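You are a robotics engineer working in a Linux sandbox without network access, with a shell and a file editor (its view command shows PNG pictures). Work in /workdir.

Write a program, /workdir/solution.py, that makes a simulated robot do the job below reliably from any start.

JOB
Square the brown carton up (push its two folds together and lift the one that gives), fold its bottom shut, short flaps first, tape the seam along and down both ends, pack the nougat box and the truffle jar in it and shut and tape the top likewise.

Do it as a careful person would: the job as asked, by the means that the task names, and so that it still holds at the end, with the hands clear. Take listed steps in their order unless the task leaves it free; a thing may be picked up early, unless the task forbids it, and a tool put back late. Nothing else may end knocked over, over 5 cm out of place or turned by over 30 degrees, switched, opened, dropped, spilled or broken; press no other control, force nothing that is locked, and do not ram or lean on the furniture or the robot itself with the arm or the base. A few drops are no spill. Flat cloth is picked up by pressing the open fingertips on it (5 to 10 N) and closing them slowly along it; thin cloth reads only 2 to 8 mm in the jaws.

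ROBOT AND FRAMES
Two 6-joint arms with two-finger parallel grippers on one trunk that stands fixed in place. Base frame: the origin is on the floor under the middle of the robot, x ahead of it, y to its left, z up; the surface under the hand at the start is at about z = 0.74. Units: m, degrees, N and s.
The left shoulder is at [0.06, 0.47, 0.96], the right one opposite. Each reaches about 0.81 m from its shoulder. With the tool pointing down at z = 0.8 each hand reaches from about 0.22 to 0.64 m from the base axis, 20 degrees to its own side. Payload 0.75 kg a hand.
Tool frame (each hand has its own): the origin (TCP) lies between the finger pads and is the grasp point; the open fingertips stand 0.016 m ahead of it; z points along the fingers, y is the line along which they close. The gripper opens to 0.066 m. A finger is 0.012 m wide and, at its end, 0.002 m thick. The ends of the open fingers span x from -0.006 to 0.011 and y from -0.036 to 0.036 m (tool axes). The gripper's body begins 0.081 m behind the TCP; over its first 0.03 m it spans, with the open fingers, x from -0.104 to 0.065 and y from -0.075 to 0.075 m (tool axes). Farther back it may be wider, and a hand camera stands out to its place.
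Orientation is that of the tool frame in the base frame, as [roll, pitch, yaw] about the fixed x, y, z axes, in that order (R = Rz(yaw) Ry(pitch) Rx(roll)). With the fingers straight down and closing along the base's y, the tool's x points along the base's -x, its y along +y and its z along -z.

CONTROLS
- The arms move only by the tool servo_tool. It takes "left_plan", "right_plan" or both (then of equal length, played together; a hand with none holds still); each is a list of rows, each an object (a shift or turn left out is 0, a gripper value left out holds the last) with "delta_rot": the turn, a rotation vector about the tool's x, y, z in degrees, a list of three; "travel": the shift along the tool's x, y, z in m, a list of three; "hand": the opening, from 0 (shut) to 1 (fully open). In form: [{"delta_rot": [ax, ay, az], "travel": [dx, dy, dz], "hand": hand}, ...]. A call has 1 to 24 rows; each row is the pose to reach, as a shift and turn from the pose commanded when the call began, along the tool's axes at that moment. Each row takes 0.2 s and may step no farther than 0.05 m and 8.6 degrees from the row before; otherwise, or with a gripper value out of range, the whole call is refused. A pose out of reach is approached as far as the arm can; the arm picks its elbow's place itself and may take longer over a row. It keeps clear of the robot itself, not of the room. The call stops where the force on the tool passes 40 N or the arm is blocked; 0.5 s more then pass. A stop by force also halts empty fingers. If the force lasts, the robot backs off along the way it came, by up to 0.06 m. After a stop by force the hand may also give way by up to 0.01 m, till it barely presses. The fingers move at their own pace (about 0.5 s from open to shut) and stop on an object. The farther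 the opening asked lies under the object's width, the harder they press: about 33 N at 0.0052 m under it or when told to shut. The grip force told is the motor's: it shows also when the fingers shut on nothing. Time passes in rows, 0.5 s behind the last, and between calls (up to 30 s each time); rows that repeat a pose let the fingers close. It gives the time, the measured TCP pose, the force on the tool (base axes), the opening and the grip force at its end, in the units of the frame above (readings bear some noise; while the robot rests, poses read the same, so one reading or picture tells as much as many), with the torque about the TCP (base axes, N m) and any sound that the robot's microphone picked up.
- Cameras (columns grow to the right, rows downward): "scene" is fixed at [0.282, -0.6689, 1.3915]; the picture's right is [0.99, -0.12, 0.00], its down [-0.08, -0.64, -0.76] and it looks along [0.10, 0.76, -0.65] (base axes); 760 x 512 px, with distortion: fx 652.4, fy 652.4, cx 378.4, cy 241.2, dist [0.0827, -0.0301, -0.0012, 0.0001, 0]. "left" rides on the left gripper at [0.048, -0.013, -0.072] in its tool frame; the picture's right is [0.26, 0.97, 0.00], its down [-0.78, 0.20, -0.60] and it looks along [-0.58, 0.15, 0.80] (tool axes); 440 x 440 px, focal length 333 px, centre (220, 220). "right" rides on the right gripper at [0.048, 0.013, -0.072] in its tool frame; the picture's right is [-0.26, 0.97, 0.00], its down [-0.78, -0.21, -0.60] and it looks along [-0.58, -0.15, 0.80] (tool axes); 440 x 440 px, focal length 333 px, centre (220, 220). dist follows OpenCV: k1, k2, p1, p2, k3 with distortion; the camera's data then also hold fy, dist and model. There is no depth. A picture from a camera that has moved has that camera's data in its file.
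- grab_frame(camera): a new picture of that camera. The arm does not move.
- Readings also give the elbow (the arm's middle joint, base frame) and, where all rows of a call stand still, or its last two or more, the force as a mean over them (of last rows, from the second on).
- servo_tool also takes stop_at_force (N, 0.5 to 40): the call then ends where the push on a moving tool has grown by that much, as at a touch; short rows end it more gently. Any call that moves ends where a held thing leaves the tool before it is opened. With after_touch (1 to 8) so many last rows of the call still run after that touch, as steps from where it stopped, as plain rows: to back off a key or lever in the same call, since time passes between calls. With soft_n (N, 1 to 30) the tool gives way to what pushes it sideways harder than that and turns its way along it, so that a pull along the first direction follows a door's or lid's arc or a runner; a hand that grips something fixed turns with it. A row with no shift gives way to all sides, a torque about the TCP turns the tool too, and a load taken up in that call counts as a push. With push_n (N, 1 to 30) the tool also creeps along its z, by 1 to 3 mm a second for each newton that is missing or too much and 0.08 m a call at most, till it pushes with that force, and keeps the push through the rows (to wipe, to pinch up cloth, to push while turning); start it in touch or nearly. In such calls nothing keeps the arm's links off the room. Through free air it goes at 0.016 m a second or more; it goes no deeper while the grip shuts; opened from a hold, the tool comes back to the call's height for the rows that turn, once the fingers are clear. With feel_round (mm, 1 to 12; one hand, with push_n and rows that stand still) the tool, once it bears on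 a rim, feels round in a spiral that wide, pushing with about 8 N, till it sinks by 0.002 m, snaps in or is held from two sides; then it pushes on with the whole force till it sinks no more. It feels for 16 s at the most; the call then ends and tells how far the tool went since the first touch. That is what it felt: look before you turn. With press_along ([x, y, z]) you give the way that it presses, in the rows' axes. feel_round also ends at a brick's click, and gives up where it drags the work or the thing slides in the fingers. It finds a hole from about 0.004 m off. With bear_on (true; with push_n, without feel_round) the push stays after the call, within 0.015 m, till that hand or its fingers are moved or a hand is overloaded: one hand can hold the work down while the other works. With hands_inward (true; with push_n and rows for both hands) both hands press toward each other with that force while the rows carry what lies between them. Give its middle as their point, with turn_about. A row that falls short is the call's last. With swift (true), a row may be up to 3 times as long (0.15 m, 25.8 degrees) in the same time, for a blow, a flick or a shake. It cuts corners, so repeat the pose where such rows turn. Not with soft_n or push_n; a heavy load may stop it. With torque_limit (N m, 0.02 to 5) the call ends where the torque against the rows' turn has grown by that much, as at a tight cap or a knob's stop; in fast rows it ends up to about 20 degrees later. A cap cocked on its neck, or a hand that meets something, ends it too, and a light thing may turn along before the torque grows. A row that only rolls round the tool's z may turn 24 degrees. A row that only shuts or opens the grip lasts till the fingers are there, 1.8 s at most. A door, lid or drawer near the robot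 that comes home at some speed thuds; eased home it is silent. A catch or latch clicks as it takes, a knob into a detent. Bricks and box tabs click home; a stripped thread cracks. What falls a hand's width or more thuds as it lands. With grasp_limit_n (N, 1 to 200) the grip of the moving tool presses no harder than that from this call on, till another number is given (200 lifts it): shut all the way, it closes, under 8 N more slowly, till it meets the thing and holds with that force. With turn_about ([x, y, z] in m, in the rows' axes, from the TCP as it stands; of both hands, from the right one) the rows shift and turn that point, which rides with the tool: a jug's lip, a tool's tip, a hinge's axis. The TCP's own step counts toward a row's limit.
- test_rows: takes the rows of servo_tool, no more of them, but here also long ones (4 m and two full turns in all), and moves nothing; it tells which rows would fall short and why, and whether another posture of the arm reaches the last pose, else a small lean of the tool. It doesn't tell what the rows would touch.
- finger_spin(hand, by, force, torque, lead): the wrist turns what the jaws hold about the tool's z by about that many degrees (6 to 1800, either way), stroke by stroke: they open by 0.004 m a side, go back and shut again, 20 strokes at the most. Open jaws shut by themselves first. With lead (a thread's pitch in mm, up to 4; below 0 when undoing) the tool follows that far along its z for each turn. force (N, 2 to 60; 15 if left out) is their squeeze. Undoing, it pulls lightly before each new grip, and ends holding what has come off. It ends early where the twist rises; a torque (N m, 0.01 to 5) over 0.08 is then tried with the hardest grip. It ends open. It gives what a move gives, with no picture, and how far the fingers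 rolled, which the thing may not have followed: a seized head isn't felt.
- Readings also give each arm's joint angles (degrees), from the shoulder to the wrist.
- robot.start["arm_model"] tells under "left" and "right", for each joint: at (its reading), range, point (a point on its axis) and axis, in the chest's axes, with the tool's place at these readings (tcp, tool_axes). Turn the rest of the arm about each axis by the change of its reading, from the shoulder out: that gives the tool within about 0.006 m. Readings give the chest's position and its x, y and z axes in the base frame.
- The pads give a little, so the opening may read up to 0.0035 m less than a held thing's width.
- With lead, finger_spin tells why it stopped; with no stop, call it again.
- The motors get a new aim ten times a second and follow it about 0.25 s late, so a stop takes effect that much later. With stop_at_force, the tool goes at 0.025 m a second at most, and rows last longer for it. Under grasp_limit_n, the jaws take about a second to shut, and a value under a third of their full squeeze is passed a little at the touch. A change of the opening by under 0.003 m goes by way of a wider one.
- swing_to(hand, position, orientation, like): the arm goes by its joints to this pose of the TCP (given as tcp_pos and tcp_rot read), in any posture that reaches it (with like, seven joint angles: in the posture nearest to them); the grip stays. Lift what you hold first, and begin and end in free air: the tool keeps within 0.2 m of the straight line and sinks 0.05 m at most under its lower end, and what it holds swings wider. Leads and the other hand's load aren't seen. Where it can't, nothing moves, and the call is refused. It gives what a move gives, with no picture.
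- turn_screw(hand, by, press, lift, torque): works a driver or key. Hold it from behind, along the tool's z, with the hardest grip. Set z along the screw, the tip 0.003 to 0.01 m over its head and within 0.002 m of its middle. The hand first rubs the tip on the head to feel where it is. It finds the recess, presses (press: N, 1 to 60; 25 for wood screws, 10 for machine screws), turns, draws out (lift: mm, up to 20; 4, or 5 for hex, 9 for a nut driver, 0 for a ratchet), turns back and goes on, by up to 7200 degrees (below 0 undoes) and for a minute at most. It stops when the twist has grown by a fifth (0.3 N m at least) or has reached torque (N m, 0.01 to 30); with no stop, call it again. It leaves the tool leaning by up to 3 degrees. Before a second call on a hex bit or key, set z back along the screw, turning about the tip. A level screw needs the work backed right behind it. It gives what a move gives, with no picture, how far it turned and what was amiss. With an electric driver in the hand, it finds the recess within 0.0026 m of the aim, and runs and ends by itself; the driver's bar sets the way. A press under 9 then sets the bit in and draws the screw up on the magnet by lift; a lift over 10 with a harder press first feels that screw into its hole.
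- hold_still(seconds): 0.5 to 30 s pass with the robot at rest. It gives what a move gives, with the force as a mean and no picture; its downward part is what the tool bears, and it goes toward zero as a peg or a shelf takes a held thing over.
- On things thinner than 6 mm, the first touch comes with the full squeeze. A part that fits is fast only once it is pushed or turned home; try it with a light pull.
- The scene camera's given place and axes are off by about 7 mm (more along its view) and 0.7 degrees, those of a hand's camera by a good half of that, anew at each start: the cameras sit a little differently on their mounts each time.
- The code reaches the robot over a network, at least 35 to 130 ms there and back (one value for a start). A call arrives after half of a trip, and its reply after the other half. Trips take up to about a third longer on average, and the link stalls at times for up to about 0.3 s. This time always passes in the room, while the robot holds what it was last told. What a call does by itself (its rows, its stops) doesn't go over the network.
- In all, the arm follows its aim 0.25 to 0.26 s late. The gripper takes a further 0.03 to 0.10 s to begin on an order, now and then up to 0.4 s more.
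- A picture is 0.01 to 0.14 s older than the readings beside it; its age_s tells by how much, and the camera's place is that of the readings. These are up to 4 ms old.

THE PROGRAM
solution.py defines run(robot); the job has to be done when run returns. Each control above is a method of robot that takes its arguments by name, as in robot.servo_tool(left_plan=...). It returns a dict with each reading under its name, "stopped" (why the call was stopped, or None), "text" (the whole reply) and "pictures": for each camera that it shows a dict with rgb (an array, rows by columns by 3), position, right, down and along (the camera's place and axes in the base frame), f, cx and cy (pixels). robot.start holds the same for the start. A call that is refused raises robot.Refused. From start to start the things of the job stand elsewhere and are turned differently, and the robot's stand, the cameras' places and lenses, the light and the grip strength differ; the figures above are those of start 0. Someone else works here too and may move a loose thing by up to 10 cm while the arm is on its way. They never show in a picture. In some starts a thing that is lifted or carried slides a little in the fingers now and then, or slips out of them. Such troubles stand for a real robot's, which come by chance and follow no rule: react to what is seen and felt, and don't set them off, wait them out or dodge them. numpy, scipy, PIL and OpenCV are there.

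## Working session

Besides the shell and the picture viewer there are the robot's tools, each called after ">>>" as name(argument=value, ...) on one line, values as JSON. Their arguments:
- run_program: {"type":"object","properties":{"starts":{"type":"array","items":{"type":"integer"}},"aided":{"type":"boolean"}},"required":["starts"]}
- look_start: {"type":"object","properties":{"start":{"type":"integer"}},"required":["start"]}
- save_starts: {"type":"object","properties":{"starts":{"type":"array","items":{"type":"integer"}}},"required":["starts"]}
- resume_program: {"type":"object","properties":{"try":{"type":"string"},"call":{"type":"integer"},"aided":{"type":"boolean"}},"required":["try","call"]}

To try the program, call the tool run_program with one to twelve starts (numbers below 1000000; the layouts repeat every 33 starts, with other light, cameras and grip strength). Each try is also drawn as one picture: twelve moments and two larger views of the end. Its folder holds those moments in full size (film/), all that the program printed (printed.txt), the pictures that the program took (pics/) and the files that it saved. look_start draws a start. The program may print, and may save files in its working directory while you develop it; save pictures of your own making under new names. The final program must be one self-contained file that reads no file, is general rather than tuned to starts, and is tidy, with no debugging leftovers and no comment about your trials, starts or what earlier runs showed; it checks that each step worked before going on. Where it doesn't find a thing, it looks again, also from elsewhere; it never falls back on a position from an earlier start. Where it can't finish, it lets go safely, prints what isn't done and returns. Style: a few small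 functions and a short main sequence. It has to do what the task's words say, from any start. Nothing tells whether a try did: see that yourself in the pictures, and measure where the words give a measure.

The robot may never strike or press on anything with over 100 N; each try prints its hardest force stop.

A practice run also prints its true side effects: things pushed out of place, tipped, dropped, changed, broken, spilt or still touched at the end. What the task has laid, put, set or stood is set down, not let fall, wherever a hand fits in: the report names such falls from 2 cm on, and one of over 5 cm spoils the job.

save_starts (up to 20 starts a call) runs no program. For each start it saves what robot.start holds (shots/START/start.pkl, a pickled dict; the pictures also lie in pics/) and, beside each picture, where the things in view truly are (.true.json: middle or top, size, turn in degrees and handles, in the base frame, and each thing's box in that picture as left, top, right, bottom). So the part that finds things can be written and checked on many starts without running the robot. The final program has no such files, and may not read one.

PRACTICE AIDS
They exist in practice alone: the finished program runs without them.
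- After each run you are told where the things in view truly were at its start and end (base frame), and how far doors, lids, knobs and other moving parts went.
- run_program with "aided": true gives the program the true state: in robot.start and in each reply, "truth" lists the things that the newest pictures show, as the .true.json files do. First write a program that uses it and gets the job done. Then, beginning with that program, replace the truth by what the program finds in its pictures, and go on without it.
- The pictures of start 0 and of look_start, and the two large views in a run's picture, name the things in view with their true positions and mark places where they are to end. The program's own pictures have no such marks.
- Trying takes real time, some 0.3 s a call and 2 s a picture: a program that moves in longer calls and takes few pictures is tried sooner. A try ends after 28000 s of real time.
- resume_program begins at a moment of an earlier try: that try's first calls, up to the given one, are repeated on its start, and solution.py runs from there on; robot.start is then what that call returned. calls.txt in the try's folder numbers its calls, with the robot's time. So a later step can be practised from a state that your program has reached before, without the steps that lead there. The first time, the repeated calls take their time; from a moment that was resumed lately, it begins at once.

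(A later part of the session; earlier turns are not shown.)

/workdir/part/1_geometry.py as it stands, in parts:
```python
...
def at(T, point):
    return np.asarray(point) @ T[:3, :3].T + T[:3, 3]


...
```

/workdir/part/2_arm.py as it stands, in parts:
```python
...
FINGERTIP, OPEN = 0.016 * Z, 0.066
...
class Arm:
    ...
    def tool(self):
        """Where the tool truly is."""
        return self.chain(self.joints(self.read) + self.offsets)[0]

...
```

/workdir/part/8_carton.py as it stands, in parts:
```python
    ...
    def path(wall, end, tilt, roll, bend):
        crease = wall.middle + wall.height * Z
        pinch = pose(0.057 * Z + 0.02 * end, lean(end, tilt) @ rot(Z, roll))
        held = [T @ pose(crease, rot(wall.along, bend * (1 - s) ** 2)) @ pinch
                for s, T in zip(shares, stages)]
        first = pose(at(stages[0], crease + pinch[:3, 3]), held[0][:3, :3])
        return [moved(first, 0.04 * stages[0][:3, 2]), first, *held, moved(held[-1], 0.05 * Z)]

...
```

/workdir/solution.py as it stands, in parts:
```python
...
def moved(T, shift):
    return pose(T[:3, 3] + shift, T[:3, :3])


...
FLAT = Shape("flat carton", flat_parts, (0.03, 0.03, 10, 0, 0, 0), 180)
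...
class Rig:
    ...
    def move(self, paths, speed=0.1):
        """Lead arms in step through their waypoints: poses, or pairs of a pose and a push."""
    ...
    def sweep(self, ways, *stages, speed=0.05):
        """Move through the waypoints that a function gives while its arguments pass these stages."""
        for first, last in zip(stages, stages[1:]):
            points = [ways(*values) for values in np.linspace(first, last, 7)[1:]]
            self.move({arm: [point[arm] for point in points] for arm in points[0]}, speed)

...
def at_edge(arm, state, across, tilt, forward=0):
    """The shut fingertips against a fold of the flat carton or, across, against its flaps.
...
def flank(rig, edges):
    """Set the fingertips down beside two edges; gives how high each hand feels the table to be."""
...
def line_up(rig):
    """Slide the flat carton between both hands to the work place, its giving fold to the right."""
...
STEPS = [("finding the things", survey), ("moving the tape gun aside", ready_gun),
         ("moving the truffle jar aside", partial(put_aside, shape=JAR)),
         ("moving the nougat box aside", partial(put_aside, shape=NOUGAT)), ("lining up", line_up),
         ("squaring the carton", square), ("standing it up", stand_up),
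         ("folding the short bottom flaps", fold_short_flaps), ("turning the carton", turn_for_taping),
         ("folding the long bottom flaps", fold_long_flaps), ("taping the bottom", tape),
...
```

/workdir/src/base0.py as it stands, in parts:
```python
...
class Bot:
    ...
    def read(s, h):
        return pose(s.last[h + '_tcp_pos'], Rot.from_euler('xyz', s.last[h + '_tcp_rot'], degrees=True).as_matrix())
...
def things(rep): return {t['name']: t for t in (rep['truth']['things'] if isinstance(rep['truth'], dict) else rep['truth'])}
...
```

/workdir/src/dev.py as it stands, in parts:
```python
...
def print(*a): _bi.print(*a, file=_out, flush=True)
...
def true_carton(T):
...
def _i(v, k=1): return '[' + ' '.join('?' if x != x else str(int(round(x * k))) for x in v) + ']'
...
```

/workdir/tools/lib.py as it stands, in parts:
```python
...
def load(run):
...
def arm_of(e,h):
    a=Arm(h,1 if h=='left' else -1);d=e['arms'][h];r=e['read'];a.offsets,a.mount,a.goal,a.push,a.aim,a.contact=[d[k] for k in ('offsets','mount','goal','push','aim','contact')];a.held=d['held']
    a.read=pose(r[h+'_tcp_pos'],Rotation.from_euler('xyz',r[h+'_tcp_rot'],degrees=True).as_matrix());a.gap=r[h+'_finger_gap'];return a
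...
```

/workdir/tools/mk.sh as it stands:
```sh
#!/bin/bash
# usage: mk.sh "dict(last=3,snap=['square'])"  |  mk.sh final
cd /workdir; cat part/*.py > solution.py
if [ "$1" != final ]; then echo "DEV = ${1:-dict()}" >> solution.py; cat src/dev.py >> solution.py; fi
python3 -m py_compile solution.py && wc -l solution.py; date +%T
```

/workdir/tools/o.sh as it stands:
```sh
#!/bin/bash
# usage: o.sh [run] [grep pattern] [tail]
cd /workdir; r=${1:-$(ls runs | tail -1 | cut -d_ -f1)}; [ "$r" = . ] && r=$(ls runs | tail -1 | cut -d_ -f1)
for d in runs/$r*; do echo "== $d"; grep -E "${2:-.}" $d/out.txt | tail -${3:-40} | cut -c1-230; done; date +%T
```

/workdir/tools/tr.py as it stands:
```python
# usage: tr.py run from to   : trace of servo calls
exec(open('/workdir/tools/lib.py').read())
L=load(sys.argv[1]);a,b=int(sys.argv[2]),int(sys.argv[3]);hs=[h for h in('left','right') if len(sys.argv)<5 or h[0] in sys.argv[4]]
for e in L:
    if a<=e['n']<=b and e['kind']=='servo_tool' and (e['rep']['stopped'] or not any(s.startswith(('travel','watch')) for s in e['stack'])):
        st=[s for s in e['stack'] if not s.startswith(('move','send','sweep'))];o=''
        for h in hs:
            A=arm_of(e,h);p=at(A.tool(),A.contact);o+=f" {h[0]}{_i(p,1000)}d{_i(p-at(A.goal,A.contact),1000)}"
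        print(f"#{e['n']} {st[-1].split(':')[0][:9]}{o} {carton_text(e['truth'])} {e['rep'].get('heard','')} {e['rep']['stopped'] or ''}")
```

```bash
cd /workdir && export OMP_NUM_THREADS=1; python3 tools/tr.py 062_start39 224 243; echo; python3 tools/tr.py 062_start39 268 286; echo; python3 tools/tr.py 062_start39 312 330; cat tools/lib.py
```

```text
#225 grip l[362 169 799]d[0 2 -1] r[365 -207 798]d[0 -1 -2] C[363 -23 746] h-90 up90 a2 B[0 0 0 0] T[0 0 0 0]  
#226 flank l[362 168 740]d[0 1 0] r[363 -208 740]d[-2 -3 0] C[363 -23 746] h-90 up90 a2 B[0 0 0 0] T[0 0 0 0]  
#227 square l[363 161 742]d[0 -1 2] r[362 -201 743]d[0 0 -1] C[363 -23 746] h-90 up90 a2 B[0 0 0 0] T[0 0 0 0]  
#228 square l[367 150 743]d[4 -1 3] r[363 -191 745]d[0 -1 1] C[366 -24 747] h-90 up90 a2 B[0 0 0 0] T[0 0 0 0]  
#229 square l[365 150 743]d[1 -1 3] r[364 -187 791]d[2 -5 -1] C[366 -21 770] h-90 up90 a2 B[0 0 0 0] T[0 0 0 0]  
#230 square l[367 151 742]d[3 8 2] r[368 -179 831]d[5 -13 -4] C[368 -16 789] h-90 up90 a2 B[0 0 0 0] T[0 0 0 0]  
#231 square l[371 149 742]d[8 45 1] r[392 -169 870]d[29 -95 -13] C[382 -11 808] h-86 up90 a2 B[0 0 0 0] T[0 0 0 0]  stopped in row 9 (left hand): the force on the tool passed its limit at 46 N (the readings are from after the stop); the commanded pose is now the measured one
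#237 grip l[372 147 746]d[1 -3 4] r[392 -169 869]d[0 0 0] C[384 -35 746] h-86 up90 a2 B[0 0 0 0] T[0 0 0 0]  
#238 back_off l[371 179 800]d[0 1 0] r[392 -169 869]d[0 0 0] C[384 -35 746] h-86 up90 a2 B[0 0 0 0] T[0 0 0 0]  
#239 grip l[370 179 800]d[-1 1 0] r[392 -169 869]d[0 0 0] C[384 -35 746] h-86 up90 a2 B[0 0 0 0] T[0 0 0 0]  
#240 back_off l[370 179 800]d[-1 1 0] r[387 -196 927]d[-1 1 -1] C[384 -35 746] h-86 up90 a2 B[0 0 0 0] T[0 0 0 0]  

#269 grip l[361 168 798]d[-1 1 -2] r[364 -206 799]d[-1 0 -1] C[363 -23 746] h-90 up90 a2 B[0 0 0 0] T[0 0 0 0]  
#270 flank l[361 169 740]d[-1 2 0] r[363 -206 740]d[-2 -1 0] C[363 -23 746] h-90 up90 a2 B[0 0 0 0] T[0 0 0 0]  
#271 square l[361 161 742]d[-1 0 2] r[362 -202 745]d[-1 -1 0] C[363 -23 746] h-90 up90 a2 B[0 0 0 0] T[0 0 0 0]  
#272 square l[365 151 744]d[3 -1 3] r[364 -190 746]d[1 0 1] C[367 -23 747] h-90 up90 a2 B[0 0 0 0] T[0 0 0 0]  
#273 square l[365 152 744]d[3 0 4] r[367 -187 792]d[4 -4 -1] C[368 -21 771] h-90 up90 a2 B[0 0 0 0] T[0 0 0 0]  
#274 square l[366 152 742]d[4 8 1] r[369 -178 832]d[7 -12 -2] C[370 -16 790] h-90 up90 a2 B[0 0 0 0] T[0 0 0 0]  
#275 square l[371 150 741]d[8 45 1] r[390 -169 867]d[28 -96 -15] C[383 -13 803] h-86 up90 a2 B[0 0 0 0] T[0 0 0 0]  stopped in row 8 (left hand): the force on the tool passed its limit at 49 N (the readings are from after the stop); the commanded pose is now the measured one
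#281 grip l[371 147 745]d[0 -3 4] r[389 -168 867]d[0 0 0] C[384 -36 746] h-87 up90 a2 B[0 0 0 0] T[0 0 0 0]  
#282 back_off l[370 177 799]d[-1 -1 -1] r[389 -168 867]d[0 0 0] C[384 -36 746] h-87 up90 a2 B[0 0 0 0] T[0 0 0 0]  
#283 grip l[370 177 799]d[-1 -1 0] r[389 -168 867]d[0 0 0] C[384 -36 746] h-87 up90 a2 B[0 0 0 0] T[0 0 0 0]  
#284 back_off l[369 177 800]d[-1 -1 0] r[384 -196 925]d[-3 0 0] C[384 -36 746] h-87 up90 a2 B[0 0 0 0] T[0 0 0 0]  

#313 grip l[361 168 799]d[-1 1 -1] r[367 -206 799]d[1 -1 -1] C[364 -23 746] h-90 up90 a2 B[0 0 0 0] T[0 0 0 0]  
#314 flank l[361 169 740]d[-2 2 0] r[365 -207 740]d[0 -1 0] C[364 -23 746] h-90 up90 a2 B[0 0 0 0] T[0 0 0 0]  
#315 square l[365 162 740]d[1 1 0] r[364 -201 745]d[1 -1 1] C[364 -23 746] h-90 up90 a2 B[0 0 0 0] T[0 0 0 0]  
#316 square l[366 151 744]d[3 -1 3] r[364 -190 746]d[1 0 1] C[365 -23 746] h-91 up90 a2 B[0 0 0 0] T[0 0 0 0]  
#317 square l[364 151 743]d[0 -1 2] r[363 -181 793]d[0 1 1] C[363 -19 769] h-91 up90 a22 B[0 0 0 0] T[0 0 0 0]  
#318 square l[364 143 742]d[1 -1 1] r[361 -165 835]d[-2 1 0] C[362 -15 790] h-91 up90 a41 B[0 0 0 0] T[0 0 0 0]  
#319 square l[368 108 742]d[4 4 2] r[365 -76 883]d[2 -3 0] C[367 11 814] h-91 up90 a99 B[0 0 0 0] T[0 0 0 0]  
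#320 square l[362 106 774]d[-2 0 -1] r[361 -84 884]d[-2 2 0] C[363 8 830] h-90 up90 a104 B[0 0 0 0] T[0 0 0 0]  
#321 square l[370 52 885]d[6 6 -4] r[368 -94 885]d[5 -4 0] C[370 -25 886] h-91 up90 a135 B[0 0 0 0] T[0 0 0 0]  
#323 square l[362 83 842]d[-1 -1 1] r[362 -90 884]d[-1 0 -1] C[363 -7 864] h-91 up89 a122 B[0 0 0 0] T[0 0 0 0]  
#324 square l[364 111 741]d[0 1 1] r[364 -87 884]d[1 -1 -1] C[364 7 814] h-91 up90 a93 B[0 0 0 0] T[0 0 0 0]  
#325 square l[363 151 744]d[0 1 0] r[361 -126 888]d[-2 1 -1] C[364 6 814] h-91 up90 a92 B[0 0 0 0] T[0 0 0 0]  
#326 square l[361 191 824]d[-2 0 -1] r[363 -167 968]d[-1 0 -1] C[364 6 814] h-91 up90 a92 B[0 0 0 0] T[0 0 0 0]  
import glob,pickle,time,sys,os
exec(''.join(open(f).read() for f in sorted(glob.glob('/workdir/part/*.py'))))
_d=open('/workdir/src/dev.py').read();exec(_d[_d.index('def _things'):_d.index('class Spy')])
np.set_printoptions(precision=3,suppress=True,linewidth=200)
sys.path.insert(0,'/workdir/tools');from mont import mont
SH={s.name:s for s in (FLAT,CARTON,NOUGAT,JAR,GUN)}
PAL=np.uint8([[200,120,60],[220,220,220],[150,190,190],[70,130,190],[90,60,150],[0,120,255],[0,255,255],[0,0,255],[0,200,0],[0,0,0]])
def load(run):
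    run=glob.glob(f'/workdir/runs/*{run}')[0];L=pickle.load(open(run+'/log.pkl','rb'));G=[e for e in L if e['kind']=='grab_frame']
    P=sorted(glob.glob(run+'/pics/*.png'),key=lambda f:int(os.path.basename(f).split('_')[0]))[-len(G):]
    for e,f in zip(G,P): assert f.endswith(e['cam']+'.png'),(f,e['cam'],len(G),len(P));e['file']=f
    last=None
    for e in L:
        if 'left_tcp_pos' in e['rep']: last=e['rep']
        e['read']=last
    return L
def arm_of(e,h):
    a=Arm(h,1 if h=='left' else -1);d=e['arms'][h];r=e['read'];a.offsets,a.mount,a.goal,a.push,a.aim,a.contact=[d[k] for k in ('offsets','mount','goal','push','aim','contact')];a.held=d['held']
    a.read=pose(r[h+'_tcp_pos'],Rotation.from_euler('xyz',r[h+'_tcp_rot'],degrees=True).as_matrix());a.gap=r[h+'_finger_gap'];return a
def view_of(L,e):
    a=arm_of(e,e['cam']);a.table_colour=L[-1]['arms'][a.name]['table'];return View(a,dict(rgb=cv2.imread(e['file'])[:,:,::-1].copy(),f=332.7,cx=220,cy=220))
def views_at(L,n,k): return [view_of(L,e) for e in [e for e in L if e['n']<=n and e['cam'] in ('left','right')][-k:]]
def draw(v,parts=None,classes=False):
    im=np.ascontiguousarray(PAL[v.colours] if classes else np.uint8(v.rgb[:,:,::-1]))
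    if parts:
        for p in outline(v,parts)[2]:
            if np.abs(p).max()<1e4: cv2.circle(im,(int(round(p[0])),int(round(p[1]))),1,(0,255,0),-1)
    return im
```

```bash
cd /workdir && export OMP_NUM_THREADS=1; cat > tools/sq.py <<'E'
exec(open('/workdir/tools/lib.py').read())
for d in sorted(glob.glob('/workdir/runs/*')):
    r=os.path.basename(d)
    if r<sys.argv[1] or not os.path.exists(d+'/log.pkl'): continue
    try: L=load(r)
    except Exception as x: continue
    S=[e for e in L if e['kind']=='servo_tool' and any(s.startswith('square:') for s in e['stack']) and any(s.startswith('sweep') for s in e['stack'])]
    for i,e in enumerate(S):
        if i==0 or e['n']-S[i-1]['n']>5:
            o=''
            for f in S[i:i+3]:
                A,B=arm_of(f,'left'),arm_of(f,'right');p,q=at(A.tool(),FINGERTIP),at(B.tool(),FINGERTIP);g,h=at(A.goal,FINGERTIP),at(B.goal,FINGERTIP);c=true_carton(f['truth'])
                if f is e: o+=f" zl{1000*(p-g)[2]+.7:.1f} zr{1000*(q-h)[2]+5:.1f} F{f['rep']['left_contact_force'][1]:.0f},{f['rep']['right_contact_force'][1]:.0f}"
                o+=f" | ex{1000*(np.linalg.norm(p-q)-np.linalg.norm(g-h)):.0f} a{c[1] if c else -1:.0f} z{c[0][2,3]*1000 if c else 0:.0f}"
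            print(r,e['n'],o)
E
python3 tools/sq.py 030; ls exp
```

```text
052_start13 216  zl1.7 zr6.7 F15,-14 | ex-1 a2 z746 | ex-0 a14 z770 | ex-1 a38 z789
052_start26 215  zl2.4 zr6.7 F16,-16 | ex-1 a2 z746 | ex0 a14 z769 | ex-1 a39 z790
052_start31 234  zl3.8 zr8.2 F14,-14 | ex-3 a3 z747 | ex-0 a10 z770 | ex8 a23 z789
055_start26 215  zl3.5 zr6.9 F14,-13 | ex-2 a3 z747 | ex1 a14 z769 | ex-1 a39 z790
058_start0 229  zl3.8 zr7.4 F16,-16 | ex-2 a2 z746 | ex-3 a21 z770 | ex-2 a39 z789
058_start19 214  zl3.9 zr7.2 F15,-16 | ex-2 a2 z747 | ex-3 a22 z771 | ex-1 a39 z790
058_start2 233  zl2.8 zr7.3 F15,-16 | ex-1 a2 z746 | ex-2 a22 z770 | ex-2 a40 z790
058_start24 231  zl2.5 zr6.1 F16,-14 | ex-1 a2 z747 | ex-2 a22 z770 | ex-0 a40 z789
058_start3 215  zl2.8 zr7.3 F14,-13 | ex-2 a2 z746 | ex0 a14 z769 | ex-2 a39 z789
058_start5 218  zl3.2 zr7.5 F14,-16 | ex-0 a2 z746 | ex-2 a23 z771 | ex-1 a40 z791
059_start0 213  zl3.3 zr7.7 F14,-15 | ex-2 a2 z747 | ex-4 a22 z771 | ex-2 a39 z789
059_start19 214  zl3.1 zr7.7 F15,-14 | ex-2 a2 z747 | ex0 a14 z770 | ex-1 a39 z790
059_start2 233  zl3.1 zr7.7 F16,-17 | ex-1 a2 z747 | ex-2 a22 z770 | ex-0 a39 z790
059_start24 249  zl3.2 zr7.4 F15,-13 | ex-1 a2 z747 | ex-2 a22 z771 | ex-1 a40 z789
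059_start3 215  zl2.2 zr7.1 F16,-15 | ex-2 a2 z746 | ex-0 a15 z770 | ex-1 a39 z789
059_start5 218  zl3.0 zr7.0 F17,-16 | ex-0 a2 z746 | ex-2 a23 z771 | ex-1 a41 z790
062_start0 213  zl3.7 zr6.9 F15,-14 | ex-2 a2 z746 | ex-4 a22 z771 | ex-2 a40 z788
062_start13 214  zl2.4 zr6.4 F15,-15 | ex-1 a2 z746 | ex-0 a15 z770 | ex-1 a38 z789
062_start26 212  zl2.9 zr6.4 F14,-14 | ex-1 a2 z746 | ex-3 a22 z770 | ex-2 a40 z790
062_start3 214  zl3.2 zr6.3 F15,-15 | ex-2 a2 z746 | ex-4 a22 z770 | ex-0 a38 z789
062_start34 214  zl3.0 zr8.0 F16,-14 | ex-2 a2 z746 | ex-2 a20 z770 | ex-1 a39 z789
062_start37 211  zl2.7 zr7.7 F15,-16 | ex-3 a2 z747 | ex-0 a13 z770 | ex4 a32 z789
062_start39 228  zl3.8 zr5.6 F12,-15 | ex-1 a2 z747 | ex4 a2 z770 | ex18 a2 z789
062_start39 272  zl4.2 zr5.9 F14,-16 | ex-1 a2 z747 | ex4 a2 z771 | ex18 a2 z790
062_start39 316  zl3.9 zr6.5 F16,-16 | ex-1 a2 z746 | ex-2 a22 z769 | ex-2 a41 z790
062_start40 231  zl3.4 zr6.5 F16,-15 | ex-1 a2 z746 | ex-3 a22 z770 | ex-1 a39 z790
062_start41 213  zl3.4 zr6.5 F14,-15 | ex-3 a2 z747 | ex0 a11 z769 | ex4 a31 z789
062_start42 210  zl2.2 zr8.1 F14,-16 | ex-0 a2 z747 | ex2 a14 z768 | ex0 a40 z789
062_start43 226  zl2.0 zr9.2 F15,-14 | ex-0 a3 z747 | ex-2 a22 z770 | ex-1 a39 z790
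062_start44 199  zl4.0 zr5.9 F13,-14 | ex-3 a2 z746 | ex-1 a14 z770 | ex-0 a37 z790
an1.py
an10.py
an11.py
an12.py
an13.py
an14.py
an15.py
an16.py
an2.py
an3.py
an4.py
an5.py
an6.py
an7.py
an8.py
an9.py
e1.py
e10.py
e11.py
e12.py
e13.py
e14.py
e15.py
e16.py
e17.py
e18.py
e19.py
e2.py
e20.py
e21.py
e22.py
e23.py
e24.py
e25.py
e3.py
e4.py
e5.py
e6.py
e7.py
e8.py
e9.py
f1.py
f2.py
g1.py
g2.py
held.pkl
lib1.py
t1.py
t2.py
```

```bash
cd /workdir && cat > exp/h1.py <<'E'


def trial(rig):
    for hl in (-1, 0, 0.7, 1.7):
        line = f'hl {hl}:'
        for hr in (3.5, 5, 6, 7, 8):
            rig.things[FLAT] = rig.things[FLAT]
            line_up(rig)
            edges = {arm: at_edge(arm, rig.things[FLAT], False, 30) for arm in rig.arms}
            felt = flank(rig, edges); out = edges[rig.left][1]
            felt[rig.left] += (hl - .7) / 1000; felt[rig.right] += (hr - 5) / 1000
            ways = partial(fold_ways, rig, felt)
            rig.move({arm: [moved(T, 0.01 * arm.side * out)] for arm, (T, _) in ways(0, 0, 0).items()})
            def span(): return 1000 * np.linalg.norm(at(rig.left.tool(), FINGERTIP) - at(rig.right.tool(), FINGERTIP))
            def ang():
                c = true_carton(_spy.truth); return c[1] if c else -1
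            a0 = ang()
            rig.sweep(ways, (0, 0, 0), (0, 0, 12), speed=0.04); s1 = span()
            rig.sweep(ways, (0, 0, 12), (6, 0, 12), speed=0.04)
            line += f'  hr{hr} a0={a0:.1f} span{s1:.0f},{span():.0f} a={ang():.1f}'
            rig.sweep(ways, (6, 0, 12), (0, 0, 6), (0, 0, 0), speed=0.04)
            rig.move({arm: [moved(arm.goal, 0.02 * arm.side * out + rise * Z) for rise in (0.002, 0.08)] for arm in rig.arms}, 0.05)
        print('RES', line)
STEPS[5] = ('trial', trial)
E
tools/mk.sh "dict(tries=1,last=5)" && cat exp/h1.py >> solution.py
```

```text
1511 solution.py
19:10:02
```

>>> run_program(starts=[39,31,41], aided=true)

```text
start 39: the program ran to its end; ended at 614 s after 317 calls; force stops 1, the hardest at 40 N; side effects: none; picture: runs/063_start39/film.png
truly, at the start (base frame, m): nougat box middle [0.515, 0.321, 0.757], turned 102.0 degrees; brown carton inside top [0.389, 0.092, 0.813], turned -75.0 degrees; truffle jar middle [0.356, -0.245, 0.776], turned 146.0 degrees; brown carton back bottom flap middle [0.386, -0.054, 0.751], turned to 0.0 degrees (shut 90.0, open 0.0); brown carton left top flap middle [0.504, 0.155, 0.748], turned to 0.0 degrees (shut 90.0, open 0.0); brown carton left wall middle [0.424, 0.133, 0.748], turned to 2.0 degrees (shut 90.0, open 0.0); brown carton right bottom flap middle [0.398, -0.082, 0.744], turned to -0.0 degrees (shut 90.0, open 0.0); brown carton front top flap middle [0.516, 0.127, 0.742], turned to 0.0 degrees (shut 90.0, open 0.0); brown carton front bottom flap middle [0.349, 0.081, 0.742], turned to 0.0 degrees (shut 90.0, open 0.0); brown carton left bottom flap middle [0.345, 0.111, 0.748], turned to 0.0 degrees (shut 90.0, open 0.0);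 brown carton back wall middle [0.47, -0.031, 0.751], turned to 178.0 degrees (shut 90.0, open 0.0); brown carton right wall middle [0.478, -0.06, 0.744], turned to 2.0 degrees (shut 90.0, open 0.0); brown carton back top flap middle [0.553, -0.008, 0.751], turned to 0.0 degrees (shut 90.0, open 0.0); brown carton right top flap middle [0.557, -0.038, 0.744], turned to -0.0 degrees (shut 90.0, open 0.0)
truly, at the end (base frame, m): brown carton middle [0.373, 0.052, 0.742], turned -92.0 degrees; nougat box middle [0.512, 0.385, 0.757], turned -1.0 degrees; brown carton inside top [0.328, 0.053, 0.813], turned -92.0 degrees; truffle jar middle [0.325, -0.543, 0.776], turned -24.0 degrees; red tape gun middle [0.575, -0.476, 0.769], turned -20.0 degrees
truly, parts that move: brown carton back bottom flap turns from 90 (shut) to 0 (open) degrees: 0 at the start, 0 to 0 on the way, 0 at the end; brown carton left top flap turns from 90 (shut) to 0 (open) degrees: 0 at the start, 0 to 0 on the way, 0 at the end; brown carton left wall turns from 90 (shut) to 0 (open) degrees: 2 at the start, 2 to 8 on the way, 2 at the end; brown carton right bottom flap turns from 90 (shut) to 0 (open) degrees: -0 at the start, -0 to 0.1 on the way, 0.1 at the end; brown carton front top flap turns from 90 (shut) to 0 (open) degrees: 0 at the start, 0 to 0.1 on the way, 0.1 at the end; brown carton front bottom flap turns from 90 (shut) to 0 (open) degrees: 0 at the start, 0 to 0.3 on the way, 0.3 at the end; brown carton left bottom flap turns from 90 (shut) to 0 (open) degrees: 0 at the start, 0 to 0 on the way, 0 at the end; brown carton back wall turns from 90 (shut) to 0 (open) degrees: 178 at the start, 172 to 178 on the way, 178 at the end

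start 31: the program ran to its end; ended at 630 s after 319 calls; force stops 1, the hardest at 40 N; side effects: none; picture: runs/063_start31/film.png
truly, at the start (base frame, m): brown carton middle [0.297, 0.007, 0.742], turned 7.0 degrees; nougat box middle [0.333, 0.308, 0.757], turned -80.0 degrees; brown carton inside top [0.302, -0.038, 0.813], turned 7.0 degrees; truffle jar middle [0.346, -0.15, 0.776], turned -83.0 degrees; brown carton back bottom flap middle [0.445, -0.063, 0.751], turned to 0.0 degrees (shut 90.0, open 0.0); brown carton front bottom flap middle [0.307, -0.079, 0.742], turned to 0.0 degrees (shut 90.0, open 0.0); brown carton left bottom flap middle [0.276, -0.079, 0.748], turned to 0.0 degrees (shut 90.0, open 0.0); brown carton back top flap middle [0.426, 0.108, 0.751], turned to 0.0 degrees (shut 90.0, open 0.0); brown carton right bottom flap middle [0.475, -0.056, 0.744], turned to -0.0 degrees (shut 90.0, open 0.0); red tape gun middle [0.489, -0.337, 0.769], turned 24.0 degrees; brown carton front top flap middle [0.287, 0.093, 0.742], turned to 0.0 degrees (shut 90.0, open 0.0); brown carton left top flap middle [0.257, 0.085, 0.748], turned to 0.0 degrees (shut 90.0, open 0.0); brown carton back wall middle [0.436, 0.023, 0.751], turned to 178.0 degrees (shut 90.0, open 0.0); brown carton left wall middle [0.267, 0.003, 0.748], turned to 2.0 degrees (shut 90.0, open 0.0); leaflet middle [0.683, 0.137, 0.873], turned -76.0 degrees
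truly, at the end (base frame, m): brown carton middle [0.373, 0.048, 0.742], turned -89.0 degrees; nougat box middle [0.337, 0.393, 0.757], turned 180.0 degrees; brown carton inside top [0.329, 0.047, 0.813], turned -89.0 degrees; truffle jar middle [0.337, -0.483, 0.776], turned 107.0 degrees; red tape gun middle [0.582, -0.448, 0.769], turned -20.0 degrees
truly, parts that move: brown carton back bottom flap turns from 90 (shut) to 0 (open) degrees: 0 at the start, 0 to 0.6 on the way, 0.4 at the end; brown carton front bottom flap turns from 90 (shut) to 0 (open) degrees: 0 at the start, 0 to 0.4 on the way, 0.4 at the end; brown carton left bottom flap turns from 90 (shut) to 0 (open) degrees: 0 at the start, 0 to 0 on the way, 0 at the end; brown carton back top flap turns from 90 (shut) to 0 (open) degrees: 0 at the start, 0 to 0.6 on the way, 0.5 at the end; brown carton right bottom flap turns from 90 (shut) to 0 (open) degrees: -0 at the start, -0.1 to -0 on the way, -0 at the end; brown carton front top flap turns from 90 (shut) to 0 (open) degrees: 0 at the start, 0 to 0.1 on the way, 0.1 at the end; brown carton left top flap turns from 90 (shut) to 0 (open) degrees: 0 at the start, 0 to 0 on the way, 0 at the end; brown carton back wall turns from 90 (shut) to 0 (open) degrees: 178 at the start, 171.8 to 178 on the way, 178 at the end

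start 41: the program ran to its end; ended at 1190 s after 580 calls; force stops 0; side effects: none; picture: runs/063_start41/film.png
truly, at the start (base frame, m): brown carton middle [0.408, 0.043, 0.742], turned -89.0 degrees; nougat box middle [0.508, 0.234, 0.757], turned 47.0 degrees; brown carton inside top [0.363, 0.042, 0.813], turned -89.0 degrees; truffle jar middle [0.457, -0.275, 0.776], turned -11.0 degrees; brown carton back bottom flap middle [0.323, -0.098, 0.751], turned to 0.0 degrees (shut 90.0, open 0.0); brown carton back wall middle [0.409, -0.097, 0.751], turned to 178.0 degrees (shut 90.0, open 0.0); brown carton back top flap middle [0.495, -0.097, 0.751], turned to 0.0 degrees (shut 90.0, open 0.0); brown carton front bottom flap middle [0.322, 0.042, 0.742], turned to 0.0 degrees (shut 90.0, open 0.0); brown carton left bottom flap middle [0.325, 0.072, 0.748], turned to 0.0 degrees (shut 90.0, open 0.0); brown carton left wall middle [0.408, 0.073, 0.748], turned to 2.0 degrees (shut 90.0, open 0.0); brown carton front top flap middle [0.494, 0.043, 0.742], turned to 0.0 degrees (shut 90.0, open 0.0); brown carton left top flap middle [0.49, 0.073, 0.748], turned to 0.0 degrees (shut 90.0, open 0.0); red tape gun middle [0.489, -0.416, 0.769], turned 10.0 degrees
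truly, at the end (base frame, m): brown carton middle [0.382, 0.034, 0.742], turned -93.0 degrees; nougat box middle [0.514, 0.392, 0.757], turned -180.0 degrees; brown carton inside top [0.337, 0.036, 0.813], turned -93.0 degrees; truffle jar middle [0.366, -0.569, 0.776], turned 179.0 degrees; brown carton left wall middle [0.383, 0.064, 0.748], turned to 2.0 degrees (shut 90.0, open 0.0); brown carton right wall middle [0.373, -0.136, 0.744], turned to 2.0 degrees (shut 90.0, open 0.0); brown carton left bottom flap middle [0.301, 0.068, 0.748], turned to 0.0 degrees (shut 90.0, open 0.0); brown carton left top flap middle [0.466, 0.06, 0.748], turned to 0.0 degrees (shut 90.0, open 0.0); brown carton back wall middle [0.375, -0.106, 0.751], turned to 178.0 degrees (shut 90.0, open 0.0); brown carton back bottom flap middle [0.289, -0.101, 0.751], turned to 0.0 degrees (shut 90.0, open 0.0); brown carton back top flap middle [0.461, -0.11, 0.751], turned to 0.0 degrees (shut 90.0, open 0.0); brown carton front bottom flap middle [0.296, 0.038, 0.742], turned to 0.2 degrees (shut 90.0, open 0.0); brown carton front top flap middle [0.468, 0.03, 0.742], turned to 0.1 degrees (shut 90.0, open 0.0)
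truly, parts that move: brown carton back bottom flap turns from 90 (shut) to 0 (open) degrees: 0 at the start, 0 to 0 on the way, 0 at the end; brown carton back wall turns from 90 (shut) to 0 (open) degrees: 178 at the start, 171.4 to 178 on the way, 178 at the end; brown carton back top flap turns from 90 (shut) to 0 (open) degrees: 0 at the start, 0 to 0 on the way, 0 at the end; brown carton front bottom flap turns from 90 (shut) to 0 (open) degrees: 0 at the start, 0 to 0.2 on the way, 0.2 at the end; brown carton left bottom flap turns from 90 (shut) to 0 (open) degrees: 0 at the start, 0 to 0 on the way, 0 at the end; brown carton left wall turns from 90 (shut) to 0 (open) degrees: 2 at the start, 2 to 8.6 on the way, 2 at the end; brown carton front top flap turns from 90 (shut) to 0 (open) degrees: 0 at the start, 0 to 0.1 on the way, 0.1 at the end; brown carton left top flap turns from 90 (shut) to 0 (open) degrees: 0 at the start, 0 to 0 on the way, 0 at the end
```

```bash
cd /workdir && tools/o.sh . "RES|While|CRASH|Error"
```

```text
== runs/063_start31
While trial: stopped in row 3 (left hand): the force on the tool passed its limit at 40 N (the readings are from after the stop); the commanded pose is now the measured one.
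== runs/063_start39
RES hl -1:  hr3.5 a0=2.0 span341,340 a=7.0  hr5 a0=2.0 span341,340 a=7.1  hr6 a0=2.0 span340,340 a=7.5  hr7 a0=2.0 span340,340 a=7.5  hr8 a0=2.0 span340,340 a=8.0
While trial: stopped in row 4 (left hand): the force on the tool passed its limit at 40 N (the readings are from after the stop); the commanded pose is now the measured one.
== runs/063_start41
RES hl -1:  hr3.5 a0=2.0 span339,339 a=2.0  hr5 a0=2.0 span339,339 a=7.1  hr6 a0=2.0 span340,339 a=7.3  hr7 a0=2.0 span340,339 a=8.1  hr8 a0=2.0 span339,339 a=8.0
RES hl 0:  hr3.5 a0=2.0 span340,339 a=2.0  hr5 a0=2.0 span340,339 a=7.1  hr6 a0=2.0 span339,338 a=8.0  hr7 a0=2.0 span340,339 a=8.3  hr8 a0=2.0 span339,339 a=8.4
RES hl 0.7:  hr3.5 a0=2.0 span339,339 a=2.0  hr5 a0=2.0 span339,339 a=7.6  hr6 a0=2.0 span339,338 a=8.3  hr7 a0=2.0 span339,339 a=7.3  hr8 a0=2.0 span339,339 a=7.9
RES hl 1.7:  hr3.5 a0=2.0 span340,339 a=2.0  hr5 a0=2.0 span339,338 a=7.4  hr6 a0=2.0 span339,338 a=8.2  hr7 a0=2.0 span339,339 a=8.3  hr8 a0=2.0 span339,339 a=8.6
19:25:00
```

```bash
cd /workdir && export OMP_NUM_THREADS=1; cat > /tmp/a.py <<'E'
exec(open('/workdir/tools/lib.py').read())
for r in ('063_start39','063_start31'):
    L=load(r);k=next(i for i,e in enumerate(L) if e['rep'].get('stopped'))
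    for e in L[k-95:k+2]:
        if e['kind']=='servo_tool' and any(s.startswith(('sweep','flank')) for s in e['stack']) and not any(s.startswith(('travel','grip')) for s in e['stack']) or e is L[k]:
            A,B=arm_of(e,'left'),arm_of(e,'right')
            print(r[-2:],e['n'],'>'.join(x.split(':')[0] for x in e['stack'] if not x.startswith(('move','send','<','works','trial'))),_i(at(A.tool(),FINGERTIP),1000),_i(at(B.tool(),FINGERTIP),1000),_i(e['rep']['left_contact_force']),_i(e['rep']['right_contact_force']),'STOP' if e['rep']['stopped'] else '')
E
python3 /tmp/a.py
```

```text
39 210 sweep [367 150 742] [364 -191 746] [-2 16 -4] [-3 -15 -5] 
39 211 sweep [367 149 743] [365 -190 759] [0 12 -5] [7 -9 -7] 
39 212 sweep [366 150 742] [362 -190 746] [2 4 8] [-4 -11 14] 
39 213 sweep [366 150 742] [360 -192 741] [2 0 10] [-3 -1 3] 
39 227 flank [363 167 740] [362 -208 740] [0 2 10] [-7 -6 12] 
39 229 sweep [367 150 742] [361 -190 745] [-1 14 0] [0 -14 -6] 
39 230 sweep [369 149 744] [361 -191 759] [0 13 -4] [5 -9 -8] 
39 231 sweep [366 149 742] [360 -191 747] [-1 6 11] [-2 -9 11] 
39 232 sweep [366 149 742] [359 -192 744] [-1 2 11] [0 -1 3] 
39 246 flank [363 168 740] [363 -209 740] [-5 4 11] [-9 -8 18] 
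39 248 sweep [371 149 743] [363 -191 747] [4 13 0] [-1 -14 -4] 
39 249 sweep [371 148 743] [363 -192 760] [1 12 -6] [4 -10 -7] 
39 250 sweep [369 149 742] [362 -191 747] [2 6 9] [1 -7 6] 
39 251 sweep [369 149 742] [361 -193 744] [0 1 10] [-3 -1 2] 
39 265 flank [368 165 739] [362 -208 740] [0 2 11] [-5 -2 10] 
39 267 sweep [372 149 742] [363 -191 749] [3 14 0] [1 -15 -4] 
39 268 sweep [372 148 743] [364 -191 761] [2 12 -5] [5 -10 -8] 
39 269 sweep [371 149 742] [362 -192 748] [-3 8 9] [0 -7 6] 
39 270 sweep [371 149 742] [363 -193 746] [1 0 9] [2 1 3] 
39 284 flank [367 167 740] [365 -209 740] [-5 4 12] [-2 -5 10] 
39 286 sweep [373 149 743] [364 -192 750] [1 15 -1] [-2 -17 -6] 
39 287 sweep [374 148 743] [366 -191 764] [0 13 -4] [5 -9 -7] 
39 288 sweep [372 148 742] [365 -192 748] [0 4 10] [1 -6 5] 
39 289 sweep [372 148 742] [363 -193 747] [4 -2 9] [0 0 2] 
39 303 flank [368 165 739] [364 -209 740] [-6 6 14] [-8 -5 13] 
39 305 sweep [375 156 743] [367 -194 744] [1 -2 0] [3 0 -1] STOP
31 229 flank [357 168 738] [364 -209 740] [-1 2 9] [-7 -4 12] 
31 231 sweep [363 148 742] [369 -190 747] [2 13 -3] [-4 -16 -3] 
31 232 sweep [364 147 743] [368 -191 758] [2 12 -5] [8 -9 -8] 
31 233 sweep [361 149 740] [365 -190 746] [-1 6 10] [-2 -8 13] 
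31 234 sweep [361 149 740] [365 -192 742] [-2 0 10] [-1 0 3] 
31 248 flank [360 169 738] [367 -208 740] [-4 2 7] [-3 -5 14] 
31 250 sweep [363 148 742] [369 -190 748] [-2 15 -2] [-1 -14 1] 
31 251 sweep [365 146 743] [369 -191 761] [-2 12 -5] [4 -8 -8] 
31 252 sweep [360 148 740] [367 -190 747] [-1 5 9] [-1 -5 9] 
31 253 sweep [361 148 740] [367 -193 745] [-4 0 9] [2 1 3] 
31 267 flank [359 167 738] [364 -210 739] [1 1 5] [-7 -8 20] 
31 269 sweep [363 147 742] [368 -192 747] [-1 15 -2] [1 -12 -5] 
31 270 sweep [364 145 743] [368 -192 761] [2 10 -6] [5 -9 -8] 
31 271 sweep [360 147 740] [364 -191 747] [-1 6 9] [-2 -7 8] 
31 272 sweep [360 147 740] [365 -194 745] [-3 1 10] [0 0 3] 
31 286 flank [359 167 738] [363 -209 739] [1 1 6] [-6 -6 15] 
31 288 sweep [362 146 741] [366 -191 748] [3 11 0] [-2 -14 -4] 
31 289 sweep [363 146 741] [368 -191 762] [2 11 -6] [8 -6 -7] 
31 290 sweep [361 147 741] [365 -191 747] [1 5 10] [2 -5 4] 
31 291 sweep [360 149 738] [365 -193 746] [0 0 3] [0 0 4] 
31 305 flank [359 168 738] [364 -209 740] [-5 4 12] [-2 -2 9] 
31 307 sweep [364 160 741] [364 -197 748] [2 -2 0] [4 2 -3] STOP
```

```bash
cd /workdir && python3 - <<'E'
s=open('exp/h1.py').read()
s=s.replace("for hl in (-1, 0, 0.7, 1.7):","for hl, hrs in ((0.7, (7,)), (1.7, (7,)), (2.7, (7,)), (3.7, (7,)), (4.7, (7,)), (1.2, (6, 9, 10.5, 12))):").replace("for hr in (3.5, 5, 6, 7, 8):","for hr in hrs:")
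open('exp/h2.py','w').write(s)
E
tools/mk.sh "dict(tries=1,last=5)" && cat exp/h2.py >> solution.py; sed -i 's/^DEV = dict(tries=1/DEV = dict(tries=2/' solution.py
```

```text
1511 solution.py
19:26:33
```

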